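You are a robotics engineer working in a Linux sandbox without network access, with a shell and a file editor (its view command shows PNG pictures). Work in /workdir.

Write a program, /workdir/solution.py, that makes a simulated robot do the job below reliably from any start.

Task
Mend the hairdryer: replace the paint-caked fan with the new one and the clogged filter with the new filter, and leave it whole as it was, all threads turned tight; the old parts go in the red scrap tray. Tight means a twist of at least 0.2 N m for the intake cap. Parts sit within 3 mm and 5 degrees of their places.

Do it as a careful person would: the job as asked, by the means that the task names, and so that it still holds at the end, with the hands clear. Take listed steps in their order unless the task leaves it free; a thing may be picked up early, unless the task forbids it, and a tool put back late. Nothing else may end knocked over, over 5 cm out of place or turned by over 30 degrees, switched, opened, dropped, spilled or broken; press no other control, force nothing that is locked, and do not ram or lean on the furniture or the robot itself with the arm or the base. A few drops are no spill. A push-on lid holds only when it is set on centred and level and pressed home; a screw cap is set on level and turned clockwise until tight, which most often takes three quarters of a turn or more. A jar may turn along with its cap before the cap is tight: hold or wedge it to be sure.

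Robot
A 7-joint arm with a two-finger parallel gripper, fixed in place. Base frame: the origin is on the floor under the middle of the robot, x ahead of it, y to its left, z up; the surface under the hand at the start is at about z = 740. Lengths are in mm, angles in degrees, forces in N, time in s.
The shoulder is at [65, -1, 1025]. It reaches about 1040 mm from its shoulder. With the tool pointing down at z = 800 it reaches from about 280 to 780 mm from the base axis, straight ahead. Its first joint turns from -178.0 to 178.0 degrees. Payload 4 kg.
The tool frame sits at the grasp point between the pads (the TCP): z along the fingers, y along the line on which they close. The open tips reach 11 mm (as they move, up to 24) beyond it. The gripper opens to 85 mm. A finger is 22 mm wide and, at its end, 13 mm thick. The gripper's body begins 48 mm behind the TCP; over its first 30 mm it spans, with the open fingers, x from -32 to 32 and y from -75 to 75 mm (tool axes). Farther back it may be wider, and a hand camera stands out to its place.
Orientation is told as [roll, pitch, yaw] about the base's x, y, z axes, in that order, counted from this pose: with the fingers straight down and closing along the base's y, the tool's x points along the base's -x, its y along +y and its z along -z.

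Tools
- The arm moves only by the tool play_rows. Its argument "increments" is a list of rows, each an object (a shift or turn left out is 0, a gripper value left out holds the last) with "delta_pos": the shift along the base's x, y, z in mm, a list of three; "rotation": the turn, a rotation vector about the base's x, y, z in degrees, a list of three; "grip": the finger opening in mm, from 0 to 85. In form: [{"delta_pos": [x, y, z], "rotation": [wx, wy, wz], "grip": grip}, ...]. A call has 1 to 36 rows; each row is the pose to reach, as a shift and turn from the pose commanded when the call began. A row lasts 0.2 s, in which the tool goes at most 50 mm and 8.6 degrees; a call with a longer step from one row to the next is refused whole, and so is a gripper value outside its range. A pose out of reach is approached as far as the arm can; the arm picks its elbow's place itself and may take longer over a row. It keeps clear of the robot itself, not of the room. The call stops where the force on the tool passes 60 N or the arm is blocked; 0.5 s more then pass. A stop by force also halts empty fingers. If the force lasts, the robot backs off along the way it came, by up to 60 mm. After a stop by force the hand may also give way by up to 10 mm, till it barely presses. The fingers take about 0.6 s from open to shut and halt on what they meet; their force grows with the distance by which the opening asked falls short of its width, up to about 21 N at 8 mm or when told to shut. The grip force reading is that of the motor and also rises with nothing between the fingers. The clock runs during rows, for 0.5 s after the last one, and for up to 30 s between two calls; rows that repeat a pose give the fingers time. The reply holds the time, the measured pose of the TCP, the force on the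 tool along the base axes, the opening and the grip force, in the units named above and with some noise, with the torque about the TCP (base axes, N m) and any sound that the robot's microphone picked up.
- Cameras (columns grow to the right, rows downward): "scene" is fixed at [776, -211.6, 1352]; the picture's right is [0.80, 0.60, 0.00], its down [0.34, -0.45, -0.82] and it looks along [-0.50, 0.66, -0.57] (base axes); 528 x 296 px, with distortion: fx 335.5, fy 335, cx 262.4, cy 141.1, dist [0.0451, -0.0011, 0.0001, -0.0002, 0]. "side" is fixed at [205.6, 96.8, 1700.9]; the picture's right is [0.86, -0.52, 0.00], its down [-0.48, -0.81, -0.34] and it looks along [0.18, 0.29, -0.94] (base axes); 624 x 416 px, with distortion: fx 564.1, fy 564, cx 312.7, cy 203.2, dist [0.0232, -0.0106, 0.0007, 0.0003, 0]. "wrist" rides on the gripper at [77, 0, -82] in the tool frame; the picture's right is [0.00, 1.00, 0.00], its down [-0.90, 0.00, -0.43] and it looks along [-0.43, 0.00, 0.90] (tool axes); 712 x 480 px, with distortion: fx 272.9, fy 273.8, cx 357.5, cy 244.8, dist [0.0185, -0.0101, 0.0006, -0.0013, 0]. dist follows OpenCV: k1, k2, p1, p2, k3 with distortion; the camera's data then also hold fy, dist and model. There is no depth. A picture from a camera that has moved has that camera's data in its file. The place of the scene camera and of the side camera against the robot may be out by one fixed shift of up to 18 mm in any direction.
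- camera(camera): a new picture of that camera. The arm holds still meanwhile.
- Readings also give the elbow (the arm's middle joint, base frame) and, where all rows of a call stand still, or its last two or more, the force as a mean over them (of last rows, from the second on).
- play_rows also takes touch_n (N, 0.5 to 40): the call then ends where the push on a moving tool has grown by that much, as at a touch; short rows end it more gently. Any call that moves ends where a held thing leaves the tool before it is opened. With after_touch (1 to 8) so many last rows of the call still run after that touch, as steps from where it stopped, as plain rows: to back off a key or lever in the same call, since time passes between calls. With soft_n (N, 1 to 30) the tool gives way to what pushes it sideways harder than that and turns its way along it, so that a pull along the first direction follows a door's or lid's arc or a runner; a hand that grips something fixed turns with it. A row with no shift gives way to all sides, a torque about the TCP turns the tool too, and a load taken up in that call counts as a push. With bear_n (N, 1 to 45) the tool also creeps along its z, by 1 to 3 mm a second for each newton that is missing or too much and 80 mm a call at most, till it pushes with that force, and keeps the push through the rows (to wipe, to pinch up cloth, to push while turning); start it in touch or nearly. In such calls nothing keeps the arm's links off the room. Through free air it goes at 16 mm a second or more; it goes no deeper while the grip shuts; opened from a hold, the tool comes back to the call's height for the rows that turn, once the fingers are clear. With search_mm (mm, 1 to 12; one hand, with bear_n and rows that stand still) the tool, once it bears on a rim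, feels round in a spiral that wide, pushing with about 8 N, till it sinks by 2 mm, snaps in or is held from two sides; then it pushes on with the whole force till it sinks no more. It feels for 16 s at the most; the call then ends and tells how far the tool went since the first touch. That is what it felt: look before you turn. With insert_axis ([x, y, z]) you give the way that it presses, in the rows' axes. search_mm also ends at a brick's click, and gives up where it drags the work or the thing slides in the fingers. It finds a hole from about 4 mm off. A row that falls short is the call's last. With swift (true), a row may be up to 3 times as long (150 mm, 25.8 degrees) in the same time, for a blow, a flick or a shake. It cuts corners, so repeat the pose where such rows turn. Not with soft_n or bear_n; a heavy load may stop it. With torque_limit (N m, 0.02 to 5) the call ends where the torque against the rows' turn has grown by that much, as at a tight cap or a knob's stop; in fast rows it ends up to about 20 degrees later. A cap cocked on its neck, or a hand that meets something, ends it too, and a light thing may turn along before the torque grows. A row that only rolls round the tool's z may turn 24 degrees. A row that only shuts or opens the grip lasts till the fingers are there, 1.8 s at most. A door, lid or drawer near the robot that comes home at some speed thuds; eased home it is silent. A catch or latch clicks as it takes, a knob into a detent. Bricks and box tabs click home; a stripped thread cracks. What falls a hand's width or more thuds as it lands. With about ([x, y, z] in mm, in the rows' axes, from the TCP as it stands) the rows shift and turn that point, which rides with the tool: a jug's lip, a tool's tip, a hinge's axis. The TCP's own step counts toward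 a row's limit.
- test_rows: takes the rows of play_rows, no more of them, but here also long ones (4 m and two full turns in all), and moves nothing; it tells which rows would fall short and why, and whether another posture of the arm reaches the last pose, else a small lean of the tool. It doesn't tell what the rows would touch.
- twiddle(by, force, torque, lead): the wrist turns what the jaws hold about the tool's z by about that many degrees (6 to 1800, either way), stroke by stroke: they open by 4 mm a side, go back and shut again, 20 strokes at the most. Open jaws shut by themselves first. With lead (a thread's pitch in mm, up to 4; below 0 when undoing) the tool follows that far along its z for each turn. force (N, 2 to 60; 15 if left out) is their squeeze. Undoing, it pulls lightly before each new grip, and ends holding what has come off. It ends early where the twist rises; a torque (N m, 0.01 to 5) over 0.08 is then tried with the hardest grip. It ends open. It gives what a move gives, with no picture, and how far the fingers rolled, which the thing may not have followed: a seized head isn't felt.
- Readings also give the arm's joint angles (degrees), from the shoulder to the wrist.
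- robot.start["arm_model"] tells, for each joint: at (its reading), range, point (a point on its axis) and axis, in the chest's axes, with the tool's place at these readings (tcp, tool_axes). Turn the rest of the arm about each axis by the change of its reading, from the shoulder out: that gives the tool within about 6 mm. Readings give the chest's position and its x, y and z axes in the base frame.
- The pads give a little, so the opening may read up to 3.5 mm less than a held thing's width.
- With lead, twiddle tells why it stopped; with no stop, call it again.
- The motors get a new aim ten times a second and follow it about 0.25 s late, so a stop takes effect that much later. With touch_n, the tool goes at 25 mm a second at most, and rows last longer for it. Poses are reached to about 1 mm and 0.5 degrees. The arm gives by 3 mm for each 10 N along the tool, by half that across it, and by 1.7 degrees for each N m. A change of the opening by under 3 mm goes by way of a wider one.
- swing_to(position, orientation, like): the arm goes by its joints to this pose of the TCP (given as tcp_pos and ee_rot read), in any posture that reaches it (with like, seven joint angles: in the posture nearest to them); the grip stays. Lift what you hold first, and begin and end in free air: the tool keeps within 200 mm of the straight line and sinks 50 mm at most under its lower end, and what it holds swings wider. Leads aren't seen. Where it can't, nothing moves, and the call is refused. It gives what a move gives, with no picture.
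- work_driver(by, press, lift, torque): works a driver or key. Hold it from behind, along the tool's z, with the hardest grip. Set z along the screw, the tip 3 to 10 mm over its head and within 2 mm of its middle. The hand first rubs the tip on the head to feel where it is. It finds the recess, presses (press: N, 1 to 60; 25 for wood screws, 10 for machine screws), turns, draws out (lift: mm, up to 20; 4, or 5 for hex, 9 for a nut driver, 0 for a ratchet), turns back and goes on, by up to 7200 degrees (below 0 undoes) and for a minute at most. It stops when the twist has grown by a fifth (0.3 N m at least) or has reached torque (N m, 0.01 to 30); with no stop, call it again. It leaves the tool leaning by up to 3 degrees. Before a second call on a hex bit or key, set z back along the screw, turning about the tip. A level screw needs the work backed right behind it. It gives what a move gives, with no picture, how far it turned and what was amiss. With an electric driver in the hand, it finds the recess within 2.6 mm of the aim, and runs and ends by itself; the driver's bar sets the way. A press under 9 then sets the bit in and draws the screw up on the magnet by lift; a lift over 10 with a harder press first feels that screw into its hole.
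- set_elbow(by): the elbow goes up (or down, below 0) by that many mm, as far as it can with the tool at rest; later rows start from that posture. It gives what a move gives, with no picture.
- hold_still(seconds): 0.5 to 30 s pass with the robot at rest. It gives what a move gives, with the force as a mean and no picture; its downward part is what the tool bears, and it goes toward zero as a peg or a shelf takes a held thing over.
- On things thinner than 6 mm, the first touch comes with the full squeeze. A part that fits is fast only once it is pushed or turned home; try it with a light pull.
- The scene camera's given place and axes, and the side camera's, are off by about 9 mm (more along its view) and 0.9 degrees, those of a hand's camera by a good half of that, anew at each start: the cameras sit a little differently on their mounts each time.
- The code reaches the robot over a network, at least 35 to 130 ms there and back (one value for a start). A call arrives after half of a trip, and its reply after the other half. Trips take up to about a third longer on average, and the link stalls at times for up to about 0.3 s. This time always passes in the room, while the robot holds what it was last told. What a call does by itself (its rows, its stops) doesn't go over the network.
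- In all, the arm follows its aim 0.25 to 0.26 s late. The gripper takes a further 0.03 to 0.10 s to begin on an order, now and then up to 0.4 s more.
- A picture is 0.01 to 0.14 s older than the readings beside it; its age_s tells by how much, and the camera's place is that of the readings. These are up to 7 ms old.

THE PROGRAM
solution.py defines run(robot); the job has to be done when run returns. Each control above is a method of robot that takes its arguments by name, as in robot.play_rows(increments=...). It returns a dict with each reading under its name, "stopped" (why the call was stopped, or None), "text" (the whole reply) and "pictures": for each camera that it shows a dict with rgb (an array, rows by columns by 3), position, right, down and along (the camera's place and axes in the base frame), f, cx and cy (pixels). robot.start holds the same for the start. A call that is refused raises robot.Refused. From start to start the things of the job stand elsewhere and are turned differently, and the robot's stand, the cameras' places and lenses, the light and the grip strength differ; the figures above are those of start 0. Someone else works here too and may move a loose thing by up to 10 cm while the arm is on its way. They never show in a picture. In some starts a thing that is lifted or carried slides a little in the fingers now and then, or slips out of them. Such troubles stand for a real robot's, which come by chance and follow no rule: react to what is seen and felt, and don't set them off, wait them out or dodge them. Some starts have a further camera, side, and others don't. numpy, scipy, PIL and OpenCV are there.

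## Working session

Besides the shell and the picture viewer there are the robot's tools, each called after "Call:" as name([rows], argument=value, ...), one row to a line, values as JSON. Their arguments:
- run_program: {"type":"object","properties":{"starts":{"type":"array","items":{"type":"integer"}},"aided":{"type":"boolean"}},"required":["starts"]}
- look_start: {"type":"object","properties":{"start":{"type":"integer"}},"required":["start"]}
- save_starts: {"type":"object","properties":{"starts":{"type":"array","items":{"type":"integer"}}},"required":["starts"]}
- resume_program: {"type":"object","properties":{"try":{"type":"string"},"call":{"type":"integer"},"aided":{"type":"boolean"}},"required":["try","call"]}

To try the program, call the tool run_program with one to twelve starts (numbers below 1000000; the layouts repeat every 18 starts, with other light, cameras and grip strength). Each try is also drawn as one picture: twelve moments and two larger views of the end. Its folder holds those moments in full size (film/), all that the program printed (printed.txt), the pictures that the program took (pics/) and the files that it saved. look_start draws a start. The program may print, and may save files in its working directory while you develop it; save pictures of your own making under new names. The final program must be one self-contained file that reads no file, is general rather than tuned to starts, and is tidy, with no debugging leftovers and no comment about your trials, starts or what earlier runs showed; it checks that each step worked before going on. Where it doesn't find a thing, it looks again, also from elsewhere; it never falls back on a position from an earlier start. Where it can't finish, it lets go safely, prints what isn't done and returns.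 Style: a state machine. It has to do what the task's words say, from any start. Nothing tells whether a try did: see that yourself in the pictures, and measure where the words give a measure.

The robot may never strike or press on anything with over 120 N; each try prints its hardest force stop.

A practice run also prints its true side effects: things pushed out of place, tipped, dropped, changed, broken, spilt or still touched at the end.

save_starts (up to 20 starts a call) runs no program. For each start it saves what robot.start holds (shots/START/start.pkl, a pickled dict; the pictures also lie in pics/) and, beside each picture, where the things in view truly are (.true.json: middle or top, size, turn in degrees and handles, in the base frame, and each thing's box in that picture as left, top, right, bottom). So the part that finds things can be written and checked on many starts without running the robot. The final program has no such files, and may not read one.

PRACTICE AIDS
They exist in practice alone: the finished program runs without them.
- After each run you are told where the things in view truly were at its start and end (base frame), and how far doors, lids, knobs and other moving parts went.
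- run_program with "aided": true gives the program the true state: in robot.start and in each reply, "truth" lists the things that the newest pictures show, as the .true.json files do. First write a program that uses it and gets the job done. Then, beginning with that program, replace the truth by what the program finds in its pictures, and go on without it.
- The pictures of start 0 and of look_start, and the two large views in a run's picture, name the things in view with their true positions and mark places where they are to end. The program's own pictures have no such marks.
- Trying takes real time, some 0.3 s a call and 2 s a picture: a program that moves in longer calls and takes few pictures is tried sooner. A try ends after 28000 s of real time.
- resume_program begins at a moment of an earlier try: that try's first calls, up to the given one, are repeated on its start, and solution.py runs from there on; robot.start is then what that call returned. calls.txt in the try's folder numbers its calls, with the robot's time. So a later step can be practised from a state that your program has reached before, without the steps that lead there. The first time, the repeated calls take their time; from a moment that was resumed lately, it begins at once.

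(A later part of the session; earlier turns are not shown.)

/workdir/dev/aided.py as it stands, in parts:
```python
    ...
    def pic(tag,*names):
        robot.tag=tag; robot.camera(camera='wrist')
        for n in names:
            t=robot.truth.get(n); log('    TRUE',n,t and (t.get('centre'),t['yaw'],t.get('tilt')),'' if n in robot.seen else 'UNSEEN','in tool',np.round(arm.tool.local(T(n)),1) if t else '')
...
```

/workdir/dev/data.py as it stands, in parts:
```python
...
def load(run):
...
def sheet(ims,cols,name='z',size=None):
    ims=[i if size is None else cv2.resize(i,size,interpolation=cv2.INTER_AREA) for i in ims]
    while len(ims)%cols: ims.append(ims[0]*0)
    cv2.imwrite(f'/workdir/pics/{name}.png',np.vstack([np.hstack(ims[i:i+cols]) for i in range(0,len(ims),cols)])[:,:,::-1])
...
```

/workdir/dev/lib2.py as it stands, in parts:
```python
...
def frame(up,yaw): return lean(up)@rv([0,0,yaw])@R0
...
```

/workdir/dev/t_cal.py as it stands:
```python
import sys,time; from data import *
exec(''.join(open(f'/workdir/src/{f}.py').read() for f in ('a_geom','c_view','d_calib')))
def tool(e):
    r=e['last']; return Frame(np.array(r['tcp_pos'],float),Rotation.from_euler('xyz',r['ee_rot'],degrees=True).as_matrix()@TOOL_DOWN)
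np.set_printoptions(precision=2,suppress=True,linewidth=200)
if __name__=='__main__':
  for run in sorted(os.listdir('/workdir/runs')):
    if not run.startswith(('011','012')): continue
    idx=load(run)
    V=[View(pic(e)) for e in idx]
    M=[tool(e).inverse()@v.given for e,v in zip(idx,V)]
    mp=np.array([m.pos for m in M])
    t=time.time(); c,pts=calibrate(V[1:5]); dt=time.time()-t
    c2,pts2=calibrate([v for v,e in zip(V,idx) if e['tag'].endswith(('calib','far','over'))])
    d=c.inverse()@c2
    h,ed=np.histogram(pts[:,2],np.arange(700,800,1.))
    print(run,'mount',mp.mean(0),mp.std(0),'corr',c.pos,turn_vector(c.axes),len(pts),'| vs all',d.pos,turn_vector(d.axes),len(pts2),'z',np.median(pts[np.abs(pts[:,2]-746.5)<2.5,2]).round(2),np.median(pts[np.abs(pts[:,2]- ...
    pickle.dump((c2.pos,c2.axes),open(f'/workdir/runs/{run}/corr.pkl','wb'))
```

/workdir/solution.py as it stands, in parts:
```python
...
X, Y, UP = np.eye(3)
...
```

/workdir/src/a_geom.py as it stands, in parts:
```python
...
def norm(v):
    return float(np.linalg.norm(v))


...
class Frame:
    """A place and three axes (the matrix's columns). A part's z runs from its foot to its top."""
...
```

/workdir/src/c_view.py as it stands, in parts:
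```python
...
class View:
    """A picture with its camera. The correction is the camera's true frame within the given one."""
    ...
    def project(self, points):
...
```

```bash
cd /workdir/dev; cat > t4.py <<'E'
from t_cal import *
def corr(run): return Frame(*pickle.load(open(f'/workdir/runs/{run}/corr.pkl','rb')))
def crop(v,c,half,out=260):
    p=v.project(c); s=half*v.focal[0]/norm(c-v.frame.pos)*1.1; k=out/(2*s)
    M=np.array([[k,0,out/2-k*p[0]],[0,k,out/2-k*p[1]]])
    return cv2.warpAffine(v.rgb,M,(out,out),flags=cv2.INTER_CUBIC),M
if __name__=='__main__':
  ims=[]
  for run in ['011_start1','012_start3','012_start4','012_start8','012_start11']:
    idx=load(run); C=corr(run)
    for tag,n,k in [('intake cap far','intake cap',0),('clogged filter far','clogged filter',0),('new fan over','new fan',0),('new filter near','new filter',-1),('new filter over','new filter',0),('intake cap over','intake cap',-1)]:
        e=[e for e in idx if e['tag']==tag][k]; v=View(pic(e),C); c=np.array(e['truth'][n]['centre'])-UP*(20 if 'over' in tag else 8)
        ims.append(crop(v,c,46 if 'over' in tag else 40)[0])
  sheet(ims,6)
E
python3 t4.py
```

```text
(no output)
```

View /workdir/pics/z.png

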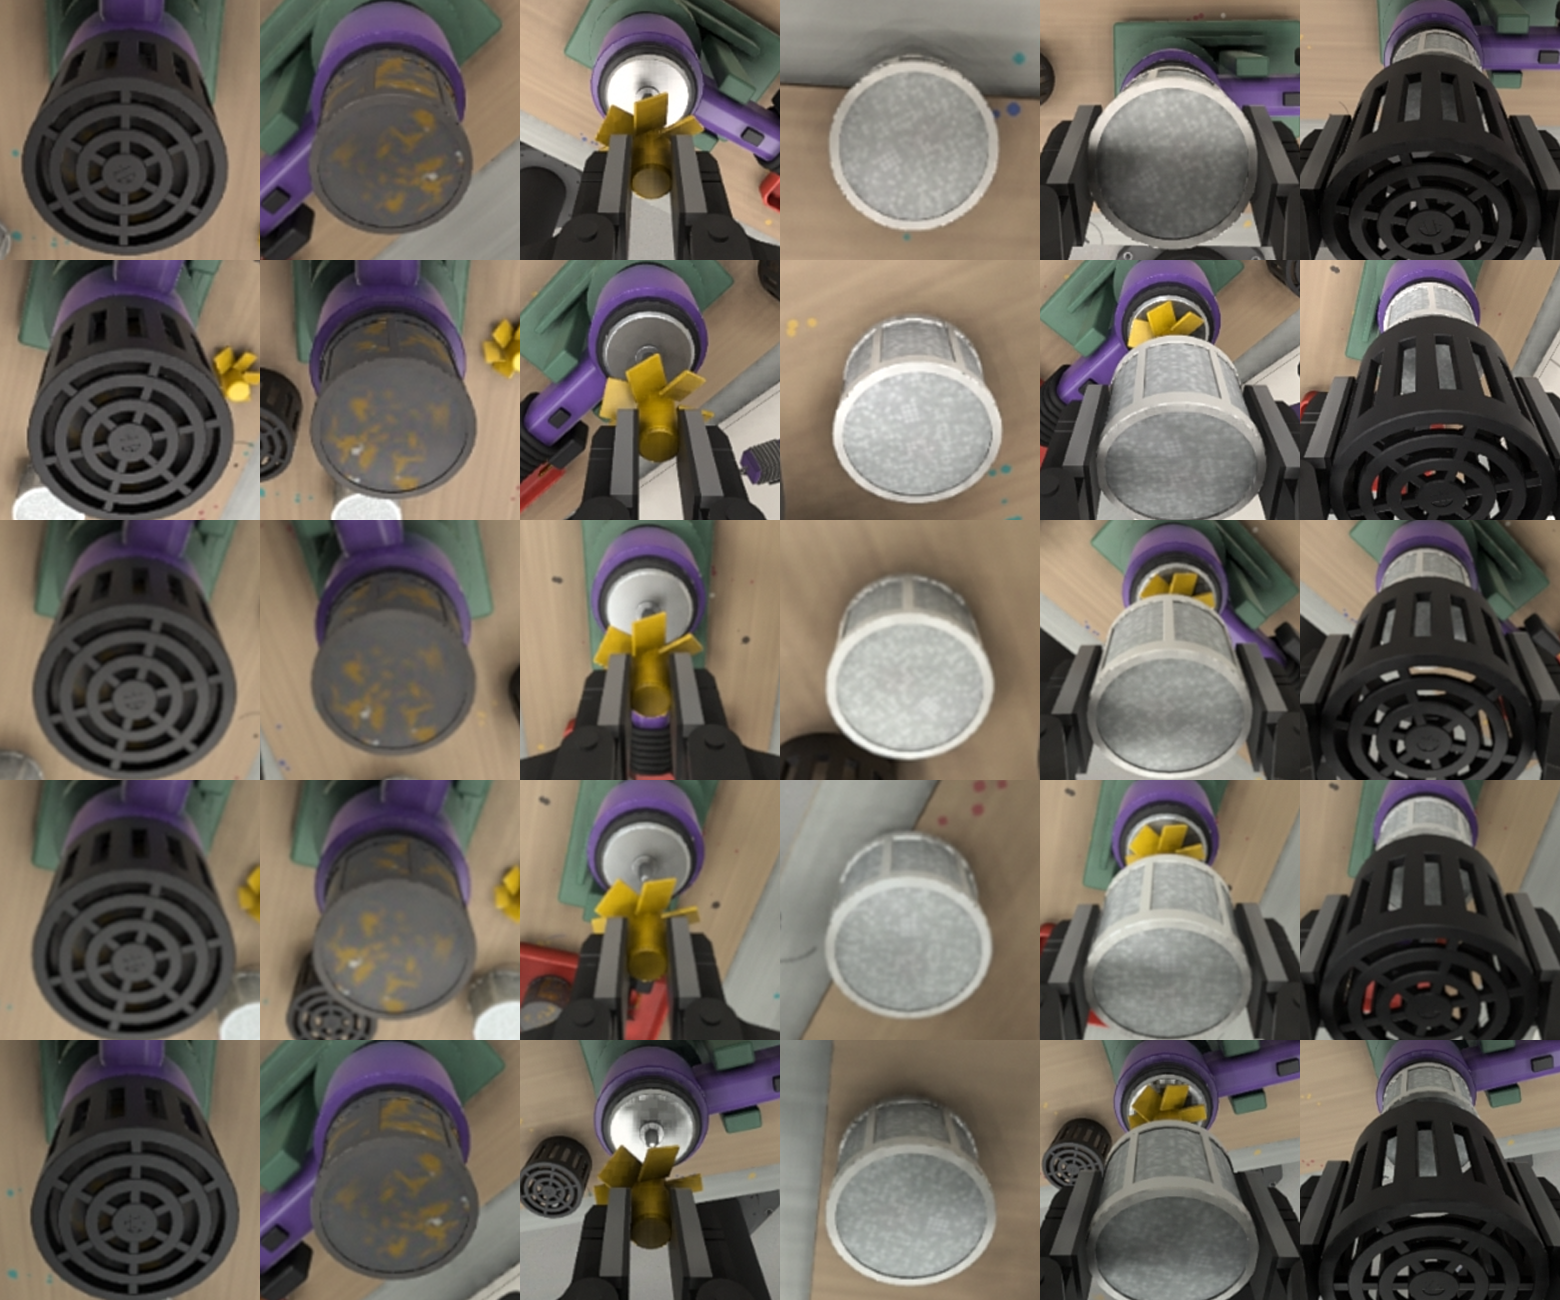

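```bash
cd /workdir && ls -R src dev && cat src/a_geom.py src/b_arm.py src/c_view.py src/d_calib.py
```

```text
dev:
aided.py
data.py
e1.py
e2.py
e3.py
e4.py
e5.py
e6.py
e7.py
lib.py
lib2.py
logrobot.py
mont.py
sl.sh
t2.py
t3.py
t4.py
t_cal.py

src:
a_geom.py
b_arm.py
c_view.py
d_calib.py
import itertools
from dataclasses import dataclass

import cv2
import numpy as np
from scipy.optimize import least_squares
from scipy.sparse import coo_matrix
from scipy.sparse.csgraph import connected_components
from scipy.spatial.transform import Rotation

# ---------------------------------------------------------------- geometry

X, Y, UP = np.eye(3)
TOOL_DOWN = np.diag([-1.0, 1.0, -1.0])


class Trouble(Exception):
    """A step did not work; the state machine decides what to do about it."""


def norm(v):
    return float(np.linalg.norm(v))


def unit(v):
    return np.asarray(v, float) / norm(v)


def wrap(angle, period=360.0):
    return (angle + period / 2) % period - period / 2


def turn(vector):
    """Rotation matrix of a rotation vector in degrees."""
    return cv2.Rodrigues(np.radians(np.asarray(vector, float)))[0]


def turn_vector(matrix):
    return Rotation.from_matrix(matrix).as_rotvec(degrees=True)


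def angle_between(a, b):
    return float(np.degrees(np.arctan2(norm(np.cross(a, b)), np.dot(a, b))))


def tip_over(start, end):
    """The shortest rotation that takes one direction to another."""
    axis = np.cross(start, end)
    if norm(axis) < 1e-9:
        return np.eye(3) if np.dot(start, end) > 0 else turn(180 * X)
    return turn(unit(axis) * angle_between(start, end))


def heading(v):
    return float(np.degrees(np.arctan2(v[1], v[0])))


def level(angle):
    return np.array([np.cos(np.radians(angle)), np.sin(np.radians(angle)), 0.0])


@dataclass(frozen=True)
class Frame:
    """A place and three axes (the matrix's columns). A part's z runs from its foot to its top."""
    pos: np.ndarray
    axes: np.ndarray

    @staticmethod
    def standing(pos, up=UP, spin=0.0):
        return Frame(np.asarray(pos, float), tip_over(UP, unit(up)) @ turn(UP * spin))

    @property
    def z(self):
        return self.axes[:, 2]

    def __matmul__(self, other):
        return Frame(self.pos + self.axes @ other.pos, self.axes @ other.axes)

    def inverse(self):
        return Frame(-self.axes.T @ self.pos, self.axes.T)

    def points(self, local):
        return self.pos + np.asarray(local, float) @ self.axes.T

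    def local(self, points):
        return (np.asarray(points, float) - self.pos) @ self.axes

    def shifted(self, by):
        return Frame(self.pos + by, self.axes)

    def along(self, distance):
        return self.shifted(self.z * distance)

    def spun(self, angle):
        return Frame(self.pos, self.axes @ turn(UP * angle))

    def nudged(self, change):
        """Shifted by the first three numbers and turned by the last three, in its own axes."""
        return self @ Frame(np.asarray(change[:3], float), turn(change[3:6]))


ORIGIN = Frame(np.zeros(3), np.eye(3))


# ---------------------------------------------------------------- the arm

class Arm:
    """Moves the tool between frames and keeps track of the pose that was last commanded."""

    WRIST_TURN = 155.0

    def __init__(self, robot):
        self.robot = robot
        model = robot.start["arm_model"]
        joints = np.array(model["point"])
        self.shoulder = np.array([*joints[0, :2], joints[1, 2]]) + robot.start["chest position"]
        self.span = norm(joints[3] - joints[1]) + norm(joints[5] - joints[3])
        self.tool_length = norm(model["tcp"] - joints[5])
        self.note(robot.start)
        self.aim = self.tool

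    def note(self, reply):
        self.reply = reply
        axes = Rotation.from_euler("xyz", reply["ee_rot"], degrees=True).as_matrix() @ TOOL_DOWN
        self.tool = Frame(np.array(reply["tcp_pos"], float), axes)
        self.opening = reply["gripper_width"]
        return reply

    def bearing(self, pos):
        return heading(pos - self.shoulder)

    def wrist_turn(self, tool):
        """About what the last joint reads in this pose with the elbow up."""
        flat = tip_over(-tool.z, UP) @ tool.axes @ TOOL_DOWN
        return wrap(heading(flat[:, 0]) - self.bearing(tool.pos) + 180)

    def spare_reach(self, tool):
        return self.span - norm(tool.along(-self.tool_length).pos - self.shoulder)

    def within_reach(self, tool, spare=18.0, pivot=None):
        """The pose, leant outward about the pivot by as much as the arm's length asks."""
        pivot = tool.pos if pivot is None else pivot
        lean = turn(2.0 * np.cross(level(self.bearing(tool.pos)), UP))
        for _ in range(25):
            if self.spare_reach(tool) >= spare:
                break
            tool = Frame(pivot + lean @ (tool.pos - pivot), lean @ tool.axes)
        return tool

    def path(self, goal, step):
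        """Poses from the aim to the goal, turning the way round that the last joint allows."""
        start = self.aim
        last_joint = self.reply["joint angles"][6]
        now = last_joint + wrap(self.wrist_turn(start) - last_joint)
        yaw = now + self.bearing(start.pos) - 180
        swing = self.wrist_turn(goal) + self.bearing(goal.pos) - 180 - yaw
        if abs(wrap(swing)) < 12:
            swing = wrap(swing)
        degrees = abs(swing) + 1.15 * angle_between(start.z, goal.z)
        count = int(max(1, np.ceil(norm(goal.pos - start.pos) / step), np.ceil(degrees / 8)))
        return [Frame(start.pos + (goal.pos - start.pos) * t,
                      Frame.standing(UP, -start.z * (1 - t) - goal.z * t, yaw + swing * t).axes @ TOOL_DOWN)
                for t in np.arange(1, count + 1) / count]

    def play(self, poses, grip=None, **options):
        """One call. Returns why it stopped, or None."""
        rows = [{"delta_pos": (p.pos - self.aim.pos).tolist(),
                 "rotation": turn_vector(p.axes @ self.aim.axes.T).tolist()} for p in poses]
        if grip is not None:
            rows = [dict(row, grip=float(grip)) for row in rows]
        stopped = self.note(self.robot.play_rows(increments=rows, **options))["stopped"]
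        if not stopped:
            self.aim = poses[-1]
        elif "touch_n" in options and norm(poses[-1].pos - self.aim.pos) > 1:
            way = unit(poses[-1].pos - self.aim.pos)
            self.aim = self.aim.shifted(way * np.dot(self.tool.pos - self.aim.pos, way))
        else:
            self.aim = self.tool
        return stopped

    def follow(self, poses, grip=None, **options):
        while poses:
            count = 1
            while count < min(len(poses), 36) and norm(turn_vector(poses[count].axes @ self.aim.axes.T)) < 165:
                count += 1
            stopped = self.play(poses[:count], grip, **options)
            if stopped:
                return stopped
            poses = poses[count:]
        return None

    def move(self, goal, step=35.0, grip=None):
        """A move through free air."""
        stopped = self.follow(self.path(goal, step), grip)
        if stopped:
            raise Trouble(f"a move was stopped: {stopped}")

    def settle(self, goal, step=8.0, tolerance=0.6):
        """A move that ends within the tolerance of the goal, if the joints' friction lets it."""
        self.move(goal, step)
        for _ in range(3):
            miss = goal.pos - self.tool.pos
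            if norm(miss) <= tolerance or norm(miss) > 6:
                break
            self.play([self.aim.shifted(0.8 * miss)])

    def feel(self, shift, push=3.0, step=2.0):
        """Shifts the tool until it touches something. Tells whether it did."""
        count = int(np.ceil(norm(shift) / step))
        poses = [self.aim.shifted(shift * (i + 1) / count) for i in range(count)]
        stopped = self.follow(poses, touch_n=push)
        if stopped and "force" not in stopped:
            raise Trouble(f"a careful move was stopped: {stopped}")
        return bool(stopped)

    def grip(self, opening):
        self.play([self.aim], grip=opening)
        return self.opening

    def twiddle(self, **arguments):
        self.note(self.robot.twiddle(**arguments))
        self.aim = self.tool
        return self.reply


# ---------------------------------------------------------------- pictures

class View:
    """A picture with its camera. The correction is the camera's true frame within the given one."""

    def __init__(self, picture, correction=None):
        self.rgb = np.ascontiguousarray(picture["rgb"][..., :3], np.uint8)
        axes = np.column_stack([picture["right"], picture["down"], picture["along"]])
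        self.given = Frame(np.array(picture["position"], float), Rotation.from_matrix(axes).as_matrix())
        self.frame = self.given if correction is None else self.given @ correction
        self.focal = np.array([picture["f"], picture.get("fy", picture["f"])], float)
        self.centre = np.array([picture["cx"], picture["cy"]], float)
        self.lens = np.zeros(5)
        if picture.get("dist") is not None:
            self.lens[:len(picture["dist"][:5])] = picture["dist"][:5]
        self.size = np.array(self.rgb.shape[1::-1])
        self.maps = {}

    def project(self, points):
        local = self.frame.local(points)
        depth = np.maximum(local[..., 2], 1.0)
        x, y = np.clip(local[..., 0] / depth, -2, 2), np.clip(local[..., 1] / depth, -2, 2)
        k1, k2, p1, p2, k3 = self.lens
        r2 = np.minimum(x * x + y * y, 3.0)
        radial = 1 + r2 * (k1 + r2 * (k2 + r2 * k3))
        bent = np.stack([x * radial + 2 * p1 * x * y + p2 * (r2 + 2 * x * x),
                         y * radial + p1 * (r2 + 2 * y * y) + 2 * p2 * x * y], -1)
        return bent * self.focal + self.centre

    def slopes(self, pixels):
        """Pixels as x/z and y/z in the camera's axes."""
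        matrix = np.array([[self.focal[0], 0, self.centre[0]], [0, self.focal[1], self.centre[1]], [0, 0, 1]])
        return cv2.undistortPoints(np.reshape(pixels, (-1, 1, 2)).astype(float), matrix, self.lens).reshape(-1, 2)

    def rays(self, pixels):
        slopes = self.slopes(pixels)
        rays = np.column_stack([slopes, np.ones(len(slopes))]) @ self.frame.axes.T
        return rays / np.linalg.norm(rays, axis=1, keepdims=True)

    def at_height(self, pixels, height):
        rays = self.rays(pixels)
        return self.frame.pos + rays * ((height - self.frame.pos[2]) / np.minimum(rays[:, 2:], -0.05))

    def shows(self, pixels, margin=2):
        return np.all((pixels >= margin) & (pixels < self.size - 1 - margin), axis=-1)


def sample(image, pixels):
    """Bilinear lookup of a float picture at an array of pixels."""
    x = np.clip(pixels[..., 0], 0, image.shape[1] - 1.001)
    y = np.clip(pixels[..., 1], 0, image.shape[0] - 1.001)
    column, row = x.astype(int), y.astype(int)
    fx, fy = x - column, y - row
    if image.ndim == 3:
        fx, fy = fx[..., None], fy[..., None]
    return ((image[row, column] * (1 - fx) + image[row, column + 1] * fx) * (1 - fy)
            + (image[row + 1, column] * (1 - fx) + image[row + 1, column + 1] * fx) * fy)


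# ---------------------------------------------------------------- the hand camera's mount

def match_features(views):
    """Spots seen in two views, as (view, x, y) twice per row."""
    sift = cv2.SIFT_create(nfeatures=2500, contrastThreshold=0.012, enable_precise_upscale=True)
    found = [sift.detectAndCompute(cv2.cvtColor(v.rgb, cv2.COLOR_RGB2GRAY), None) for v in views]
    rows = []
    for (i, (spots_i, looks_i)), (j, (spots_j, looks_j)) in itertools.combinations(enumerate(found), 2):
        if min(len(spots_i), len(spots_j)) >= 2:
            rows += [(i, *spots_i[a.queryIdx].pt, j, *spots_j[a.trainIdx].pt)
                     for a, b in cv2.BFMatcher().knnMatch(looks_i, looks_j, k=2) if a.distance < 0.75 * b.distance]
    rows = np.unique(np.reshape(rows, (-1, 6)), axis=0)
    return rows[np.linalg.norm(rows[:, 1:3] - rows[:, 4:6], axis=1) > 3]


class Sightings:
    """Pixels in several views, each belonging to a numbered spot in the room."""

    def __init__(self, views, seen, spot):
        self.views, self.view, self.spot = views, seen[:, 0].astype(int), spot
        self.rays = np.ones((len(seen), 3))
        for i in np.unique(self.view):
            self.rays[self.view == i, :2] = views[i].slopes(seen[self.view == i, 1:])
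        self.rays /= np.linalg.norm(self.rays, axis=1, keepdims=True)

    def cross(self, correction):
        """Where each spot's rays come nearest, and by how many pixels each ray misses that place."""
        eyes = [v.given @ correction for v in self.views]
        origins = np.array([e.pos for e in eyes])[self.view]
        rays = np.einsum("nij,nj->ni", np.array([e.axes for e in eyes])[self.view], self.rays)
        across = np.eye(3) - rays[:, :, None] * rays[:, None, :]
        left = np.tile(1e-9 * np.eye(3), (self.spot.max() + 1, 1, 1))
        right = np.zeros((len(left), 3, 1))
        np.add.at(left, self.spot, across)
        np.add.at(right, self.spot, across @ origins[:, :, None])
        points = np.linalg.solve(left, right)[..., 0]
        reach = points[self.spot] - origins
        depth = np.sum(reach * rays, axis=1, keepdims=True)
        misses = np.linalg.norm(reach - depth * rays, axis=1) * self.views[0].focal[0] / np.maximum(depth[:, 0], 60)
        return points, np.where(depth[:, 0] > 60, misses, 50.0)

    def adjust(self, change, scale):
        expected = np.array([10.0, 10.0, 10.0, 1.0, 1.0, 1.0])

        def residuals(x):
            return np.concatenate([self.cross(ORIGIN.nudged(x))[1], 0.3 * scale * x / expected])
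        return least_squares(residuals, change, loss="cauchy", f_scale=scale, x_scale=expected, max_nfev=40).x


def calibrate(views):
    """The mount's correction that makes the views agree, and the spots in the room that they share."""
    matches = match_features(views)
    if len(matches) < 80:
        raise Trouble("the pictures have too little in common")
    pairs = Sightings(views, matches.reshape(-1, 3), np.arange(2 * len(matches)) // 2)
    change = pairs.adjust(pairs.adjust(np.zeros(6), 3.0), 0.8)
    matches = matches[pairs.cross(ORIGIN.nudged(change))[1][::2] < 0.8]
    if len(matches) < 80:
        raise Trouble("too few spots agree between the pictures")
    seen, ends = np.unique(matches.reshape(-1, 3), axis=0, return_inverse=True)
    links = coo_matrix((np.ones(len(matches)), tuple(ends.reshape(-1, 2).T)), shape=(len(seen),) * 2)
    tracks = Sightings(views, seen, connected_components(links, directed=False)[1])
    correction = ORIGIN.nudged(tracks.adjust(tracks.adjust(change, 0.8), 0.35))
    points, misses = tracks.cross(correction)
    return correction, points[np.bincount(tracks.spot, misses > 0.6) == 0]
```

```bash
cd /workdir && cat dev/logrobot.py dev/aided.py dev/data.py dev/t_cal.py dev/t4.py dev/sl.sh
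```

```text
import pickle as _pk, time as _time
class LogRobot:
    """development wrapper: logs every call and indexes the pictures"""
    def __init__(s,r):
        s._r=r; s.start=r.start; s.Refused=r.Refused; s.n=0; s.truth={}; s.tag=''; s.index=[]; s.seen=set(); s.f=open('log.txt','w')
        s._keep(r.start,'start')
    def log(s,*a): print(*a,file=s.f,flush=True)
    def _keep(s,rep,name):
        for t in rep.get('truth') or []: s.truth[t['name']]=t
        if 'tcp_pos' in rep: s.last={k:v for k,v in rep.items() if k not in('pictures','truth')}
        if 'truth' in rep: s.seen={t['name'] for t in rep['truth']}
        if rep.get('pictures'):
            s.index.append({'last':getattr(s,'last',None),'call':s.n,'tag':s.tag,'rep':{k:v for k,v in rep.items() if k!='pictures'},'pics':{c:{k:v for k,v in p.items() if k!='rgb'} for c,p in rep['pictures'].items()}})
            _pk.dump(s.index,open('index.pkl','wb'))
    def __getattr__(s,name):
        fn=getattr(s._r,name)
        def call(**k):
            rep=fn(**k); s.n+=1; s._keep(rep,name)
            extra=[l for l in rep['text'].split('\n') if not l.startswith(('clock','tcp_pos','ee_rot','force:','wrist_torque','gripper_width','finger_force','joint angles','elbow','chest','joints allow','taken','mean force'))]
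            arg={a:(len(b) if a=='increments' else b) for a,b in k.items()}
            if name=='camera': s.log(s.n,'CAM',k['camera'],len(s.index)-1,s.tag)
            elif 'tcp_pos' in rep: s.log(s.n,name[:4],str(list(arg.values()) if name=='play_rows' and len(arg)==1 else arg).replace('increments','n'),f"t={rep['clock']} p={rep['tcp_pos']} r={rep['ee_rot']} F={rep.get('mean force',rep['force'])} w={rep['gripper_width']} j4={rep['joint angles'][3]} j7={rep['joint angles'][6]}",' | '.join(e[:110] for e in extra))
            else: s.log(s.n,name,rep['text'])
            return rep
        return call
def hand_spheres(w):
    tip=24-13*(w/85)**2.2
    S=[]
    for sy in (-1,1):
        for x in (-4.5,4.5):
            for z in (tip-6.5,tip-18,tip-30): S.append((x,sy*(w/2+6.5),z,7.5))
        S+=[(0,sy*(w/2+12),tip-48,17),(0,sy*(47+.17*w),-48,15),(0,sy*(47+.17*w),-72,15),(58,sy*28,-150,28)]
    S+=[(0,0,-80,36)]+[(0,0,z,44) for z in (-115,-155,-200,-250,-300)]+[(84,0,-96,25),(-42,0,-120,20)]
    return np.array(S,float)
def seg_dist(P,a,b):
    d=b-a; t=np.clip((P-a)@d/(d@d),0,1); return np.linalg.norm(P-a-t[:,None]*d,axis=1)
def run(robot):
    robot=LogRobot(robot); arm=Arm(robot); log=robot.log
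    def T(n):
        t=robot.truth[n]; return np.array(t.get('centre',t.get('top')),float)
    def pic(tag,*names):
        robot.tag=tag; robot.camera(camera='wrist')
        for n in names:
            t=robot.truth.get(n); log('    TRUE',n,t and (t.get('centre'),t['yaw'],t.get('tilt')),'' if n in robot.seen else 'UNSEEN','in tool',np.round(arm.tool.local(T(n)),1) if t else '')
    u=unit([1,1,0]); v=unit([1,-1,0]); ax=turn(u*2)@UP
    cap0=T('intake cap'); SAFE=968
    def clearance(tool,w,skip):
        S=hand_spheres(w); P=tool.points(S[:,:3]); r=S[:,3]
        L=np.c_[(P-cap0)@v,(P-cap0)@u,P[:,2]]
        d=[(140-L[:,1])*.81+(L[:,2]-740)*.59-r]
        if skip!='dryer':
            d+=[seg_dist(L,np.array([0,0,790.]),np.array([0,0,895.]))-32-r, seg_dist(L,np.array([30,0,850.]),np.array([115,0,848.]))-28-r,seg_dist(L,np.array([0,0,750.]),np.array([60,0,750.]))-55-r]
        for n in ('new fan','new filter','intake cap','clogged filter'):
            if n!=skip and T(n)[2]<850: d.append(np.linalg.norm(P-T(n),axis=1)-(23 if 'fan' in n else 34)-r)
        return np.min(d)
    def above(t): return arm.within_reach(Frame(np.array([*t.pos[:2],max(SAFE,t.pos[2])]),t.axes))
    def choose(cands,w,skip):
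        best=None
        for t,pen in cands:
            sp=arm.spare_reach(t.shifted(UP*45)); wt=arm.wrist_turn(t)
            if sp<6 or abs(wt)>155: continue
            c=min(clearance(t,w,skip),clearance(t.shifted(UP*40),w,skip))
            sc=min(c,20)-pen-max(0,20-sp)*.5-abs(wt-arm.wrist_turn(arm.aim))*.02-max(0,abs(wt)-130)*.1
            if best is None or sc>best[0]: best=(sc,t,c,sp,pen)
        log('   choose clear %.0f spare %.0f pen %.1f'%best[2:]); return best[1]
    def travel(t,grip=None):
        if arm.aim.pos[2]<SAFE-12: arm.move(above(arm.aim))
        arm.move(above(t),grip=grip)
    def true_frame(n):
        t=robot.truth[n]; c=T(n); up=UP
        if c[2]>850: up=ax
        elif t['tilt']>3:
            a,b=(c-cap0)@v,(c-cap0)@u
            d=-v if -a-238>abs(b)-125 else u*np.sign(b)
            up=turn(np.cross(UP,d)*t['tilt'])@UP
        return Frame.standing(c,up,t['yaw'])
    G={'fan':(7,17.5,36,14),'filter':(5,6,68,48),'cap':(4,0,80,58)}
    def grasps(F,kind,leans=(0,8,-8,15,-15,22,-22,30,-30)):
        h,d,_,_=G[kind]
        for s in range(0,360,15):
            for th in leans:
                dd=d+(11*np.sin(np.radians(abs(th))) if kind!='cap' else 0)
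                yield Frame(F.along(h).pos,F.spun(s).axes@turn(Y*th)@TOOL_DOWN).along(-dd),abs(th)*.5
    def pick(n,kind,on_dryer=False):
        log('== pick',n)
        for attempt in range(3):
            g=choose(grasps(true_frame(n),kind,(0,) if on_dryer else (0,8,-8,15,-15,22,-22,30,-30)),G[kind][2],'dryer' if on_dryer else n)
            c0=T(n)
            travel(g,G[kind][2]); pic(n+' far',n)
            if not on_dryer: arm.move(g.shifted(UP*45)); pic(n+' near',n)
            if norm(T(n)-c0)>3: print('MOVED',n,c0,T(n),robot.truth[n]['tilt']); continue
            if on_dryer: arm.move(g.shifted(ax*30))
            arm.settle(g); w=arm.grip(0); pic(n+' gripped',n)
            if abs(w-G[kind][3])>3: raise Trouble(f'width {w}')
            return arm.tool.inverse()@true_frame(n)
    def held(n,h0,tag):
        pic(n+' '+tag,n); c=arm.tool.local(T(n))
        if norm(c-h0.pos)>1.8: print('SLID',n,tag,np.round(c-h0.pos,1),robot.truth[n]['tilt'],n in robot.seen)
        return Frame(c,h0.axes) if norm(c-h0.pos)>1.8 else h0
    def put(n,kind,h,c,skip,spins=range(0,360,15),up=UP,spin0=0,lift=45):
        log('== put',n)
        F=Frame.standing(c,up,spin0)
        g=choose((((F.spun(s)@h.inverse()),0) for s in spins),G[kind][2],skip)
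        F=g@h
        travel(g); h=held(n,h,'over'); g=F@h.inverse()
        if skip=='dryer': arm.settle(g.shifted(up*lift),step=20); pic(n+' aligned',n)
        else: arm.move(g.shifted(up*10))
        t=arm.feel(-up*((lift if skip=='dryer' else 10)+6)); log('   left',t,round((arm.tool.pos-g.pos)@up,1))
        if skip=='dryer': print(n,'seat left',round((arm.tool.pos-g.pos)@up,1))
        return g
    def leave(n,kind,up=UP):
        arm.grip(G[kind][2]); arm.move(arm.aim.shifted(up*45)); pic(n+' left',n)
    try:
        b=arm.bearing(cap0); look=np.array([*cap0[:2],790.])-v*40
        for wt,ln,z in [(140,(0,0),1050),(70,(18,0),1030),(0,(0,15),1010),(-80,(-18,0),1030)]:
            up=turn(level(b)*ln[0]+np.cross(level(b),UP)*ln[1])@UP
            t=Frame(look+up*(z-790),Frame.standing(UP,up,b-180+wt).axes@TOOL_DOWN)
            t=arm.within_reach(t,25,look)
            arm.move(t); pic('calib')
        pick('intake cap','cap',True); h=arm.tool.inverse()@true_frame('intake cap')
        r=arm.twiddle(by=-1000,lead=-3,force=20); print('undo',r['stopped'],r['fingers rolled'])
        arm.move(arm.aim.shifted(ax*(cap0[2]+4+50-arm.aim.pos[2])),step=10); h=held('intake cap',h,'held')
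        spots=[cap0+v*a+u*c_ for a in range(-200,-90,15) for c_ in range(-80,81,20)]
        park=max(spots,key=lambda s:min(min(norm((s-T(n))[:2]) for n in('new fan','new filter')),norm((s-cap0)[:2])-20,110)-.05*norm(s[:2]-arm.shoulder[:2])).copy(); park[2]=770.5
        put('intake cap','cap',h,park,'intake cap'); leave('intake cap','cap')
        for n,kind,side,z in (('clogged filter','filter',-1,768.5),('paint-caked fan','fan',1,763)):
            if n not in robot.truth:
                travel(Frame(cap0+UP*60,Frame.standing(UP,UP,b-90).axes@TOOL_DOWN)); pic('oldfan',n)
            if kind=='fan': fan0=true_frame(n)
            else: fil0=true_frame(n)
            h=pick(n,kind,True); arm.move(arm.aim.shifted(ax*(45 if kind=='filter' else 25)),step=8); h=held(n,h,'held')
            c=T('red scrap tray')+u*35*side; c[2]=z
            put(n,kind,h,c,n); leave(n,kind)
        h=pick('new fan','fan'); arm.move(arm.aim.shifted(UP*40),step=15); h=held('new fan',h,'held')
        put('new fan','fan',h,fan0.pos,'dryer',range(0,360,60),ax,-45,20); leave('new fan','fan',ax)
        h=pick('new filter','filter'); arm.move(arm.aim.shifted(UP*40),step=15); h=held('new filter',h,'held')
        put('new filter','filter',h,fil0.pos,'dryer',range(0,360,15),ax,0,38); leave('new filter','filter',ax)
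        h=pick('intake cap','cap'); arm.move(arm.aim.shifted(UP*40),step=15); h=held('intake cap',h,'held')
        put('intake cap','cap',h,cap0,'dryer',range(0,360,15),ax,0,50)
        r=arm.twiddle(by=900,lead=3,torque=.35,force=20); print('tight',r['stopped'],r['fingers rolled'])
        leave('intake cap','cap',ax)
    except Trouble as e:
        print('TROUBLE',robot.tag,str(e)[:200]); robot.hold_still(seconds=2); pic('trouble',*robot.truth)
        arm.move(above(arm.aim)); pic('trouble'); robot.camera(camera='scene')
import pickle,glob,cv2,numpy as np,os
def load(run):
    d=f'/workdir/runs/{run}' if not run.startswith('/') else run
    idx=pickle.load(open(d+'/index.pkl','rb'))
    files={c:sorted(glob.glob(f'{d}/pics/*_{c}.png'),key=lambda f:int(os.path.basename(f).split('_')[0])) for c in('wrist','scene','side')}
    k={c:0 for c in files}
    for e in idx:
        for c,p in e['pics'].items():
            p['file']=files[c][k[c]] if k[c]<len(files[c]) else None; k[c]+=1
        e['truth']={t['name']:t for t in e['rep'].get('truth') or []}
    return idx
def pic(e,c='wrist'):
    p=dict(e['pics'][c]); p['rgb']=cv2.imread(p['file'])[:,:,::-1].copy(); return p
def sheet(ims,cols,name='z',size=None):
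    ims=[i if size is None else cv2.resize(i,size,interpolation=cv2.INTER_AREA) for i in ims]
    while len(ims)%cols: ims.append(ims[0]*0)
    cv2.imwrite(f'/workdir/pics/{name}.png',np.vstack([np.hstack(ims[i:i+cols]) for i in range(0,len(ims),cols)])[:,:,::-1])
def label(im,t,y=14): cv2.putText(im,str(t),(3,y),0,.5,(255,0,0),1,cv2.LINE_AA); return im
import sys,time; from data import *
exec(''.join(open(f'/workdir/src/{f}.py').read() for f in ('a_geom','c_view','d_calib')))
def tool(e):
    r=e['last']; return Frame(np.array(r['tcp_pos'],float),Rotation.from_euler('xyz',r['ee_rot'],degrees=True).as_matrix()@TOOL_DOWN)
np.set_printoptions(precision=2,suppress=True,linewidth=200)
if __name__=='__main__':
  for run in sorted(os.listdir('/workdir/runs')):
    if not run.startswith(('011','012')): continue
    idx=load(run)
    V=[View(pic(e)) for e in idx]
    M=[tool(e).inverse()@v.given for e,v in zip(idx,V)]
    mp=np.array([m.pos for m in M])
    t=time.time(); c,pts=calibrate(V[1:5]); dt=time.time()-t
    c2,pts2=calibrate([v for v,e in zip(V,idx) if e['tag'].endswith(('calib','far','over'))])
    d=c.inverse()@c2
    h,ed=np.histogram(pts[:,2],np.arange(700,800,1.))
    print(run,'mount',mp.mean(0),mp.std(0),'corr',c.pos,turn_vector(c.axes),len(pts),'| vs all',d.pos,turn_vector(d.axes),len(pts2),'z',np.median(pts[np.abs(pts[:,2]-746.5)<2.5,2]).round(2),np.median(pts[np.abs(pts[:,2]-740)<2.5,2]).round(2),'%.1fs'%dt)
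    pickle.dump((c2.pos,c2.axes),open(f'/workdir/runs/{run}/corr.pkl','wb'))
from t_cal import *
def corr(run): return Frame(*pickle.load(open(f'/workdir/runs/{run}/corr.pkl','rb')))
def crop(v,c,half,out=260):
    p=v.project(c); s=half*v.focal[0]/norm(c-v.frame.pos)*1.1; k=out/(2*s)
    M=np.array([[k,0,out/2-k*p[0]],[0,k,out/2-k*p[1]]])
    return cv2.warpAffine(v.rgb,M,(out,out),flags=cv2.INTER_CUBIC),M
if __name__=='__main__':
  ims=[]
  for run in ['011_start1','012_start3','012_start4','012_start8','012_start11']:
    idx=load(run); C=corr(run)
    for tag,n,k in [('intake cap far','intake cap',0),('clogged filter far','clogged filter',0),('new fan over','new fan',0),('new filter near','new filter',-1),('new filter over','new filter',0),('intake cap over','intake cap',-1)]:
        e=[e for e in idx if e['tag']==tag][k]; v=View(pic(e),C); c=np.array(e['truth'][n]['centre'])-UP*(20 if 'over' in tag else 8)
        ims.append(crop(v,c,46 if 'over' in tag else 40)[0])
  sheet(ims,6)
# show log: sl.sh run 'start pattern' nlines
grep -v ' CAM ' /workdir/runs/$1/log.txt | grep -m1 -A$3 -- "$2" | sed 's/stopped: stopped in row/STOP/; s/the force on the tool changed by as much as was asked.*/touch/; s/, /,/g' | cut -c1-170
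```

```bash
cd /workdir/dev && OMP_NUM_THREADS=1 python t4.py && python -c "
from data import *
idx=load('012_start4')
for i,e in enumerate(idx): print(i,e['tag'],end='; ')
print(idx[0]['truth'].keys()); print(idx[0]['truth']); print(idx[0]['pics']['wrist'].keys())
sheet([pic(idx[i]) for i in (1,2,3,4)],2,'y')
"
```

```text
0 ; 1 calib; 2 calib; 3 calib; 4 calib; 5 intake cap far; 6 intake cap gripped; 7 intake cap held; 8 intake cap over; 9 intake cap left; 10 clogged filter far; 11 clogged filter gripped; 12 clogged filter held; 13 clogged filter over; 14 clogged filter left; 15 paint-caked fan far; 16 paint-caked fan gripped; 17 paint-caked fan held; 18 paint-caked fan over; 19 paint-caked fan left; 20 new fan far; 21 new fan near; 22 new fan gripped; 23 new fan held; 24 new fan over; 25 new fan aligned; 26 new fan left; 27 new filter far; 28 new filter near; 29 new filter far; 30 new filter near; 31 new filter far; 32 new filter near; 33 new filter gripped; 34 new filter held; 35 new filter over; 36 new filter aligned; 37 new filter left; 38 intake cap far; 39 intake cap near; 40 intake cap gripped; 41 intake cap held; 42 intake cap over; 43 intake cap aligned; 44 intake cap left; dict_keys(['new fan', 'new filter', 'intake cap', 'clogged filter', 'red scrap tray'])
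{'new fan': {'name': 'new fan', 'centre': [223.0, 354.0, 759.0], 'size': [38.0, 39.0, 26.0], 'yaw': 101.0, 'tilt': 0, 'foot_top_z': [746.0, 772.0]}, 'new filter': {'name': 'new filter', 'centre': [204.0, 587.0, 764.0], 'size': [48.0, 48.0, 37.0], 'yaw': 114.0, 'tilt': 0, 'foot_top_z': [746.0, 783.0]}, 'intake cap': {'name': 'intake cap', 'centre': [309.0, 417.0, 901.0], 'size': [58.0, 58.0, 49.0], 'yaw': -45.0, 'tilt': 2, 'foot_top_z': [876.0, 926.0]}, 'clogged filter': {'name': 'clogged filter', 'centre': [309.0, 417.0, 903.0], 'size': [48.0, 48.0, 37.0], 'yaw': -45.0, 'tilt': 2, 'foot_top_z': [884.0, 922.0]}, 'red scrap tray': {'name': 'red scrap tray', 'top': [465.0, 260.0, 750.0], 'size': [100.0, 150.0], 'yaw': -45.0}}
dict_keys(['position', 'right', 'down', 'along', 'f', 'cx', 'cy', 'fy', 'dist', 'model', 'age_s', 'file'])Traceback (most recent call last):
  File "<string>", line 6, in <module>
    sheet([pic(idx[i]) for i in (1,2,3,4)],2,'y')
    ~~~~~^^^^^^^^^^^^^^^^^^^^^^^^^^^^^^^^^^^^^^^^
  File "/workdir/dev/data.py", line 17, in sheet
    cv2.imwrite(f'/workdir/pics/{name}.png',np.vstack([np.hstack(ims[i:i+cols]) for i in range(0,len(ims),cols)])[:,:,::-1])
                                            ~~~~~~~~~~~~~~~~~~~~~~~~~~~~~~~~~~~~~~~~~~~~~~~~~~~~~~~~~~~~~~~~~~~~~^^^^^^^^^^
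IndexError: too many indices for array: array is 2-dimensional, but 3 were indexed
```

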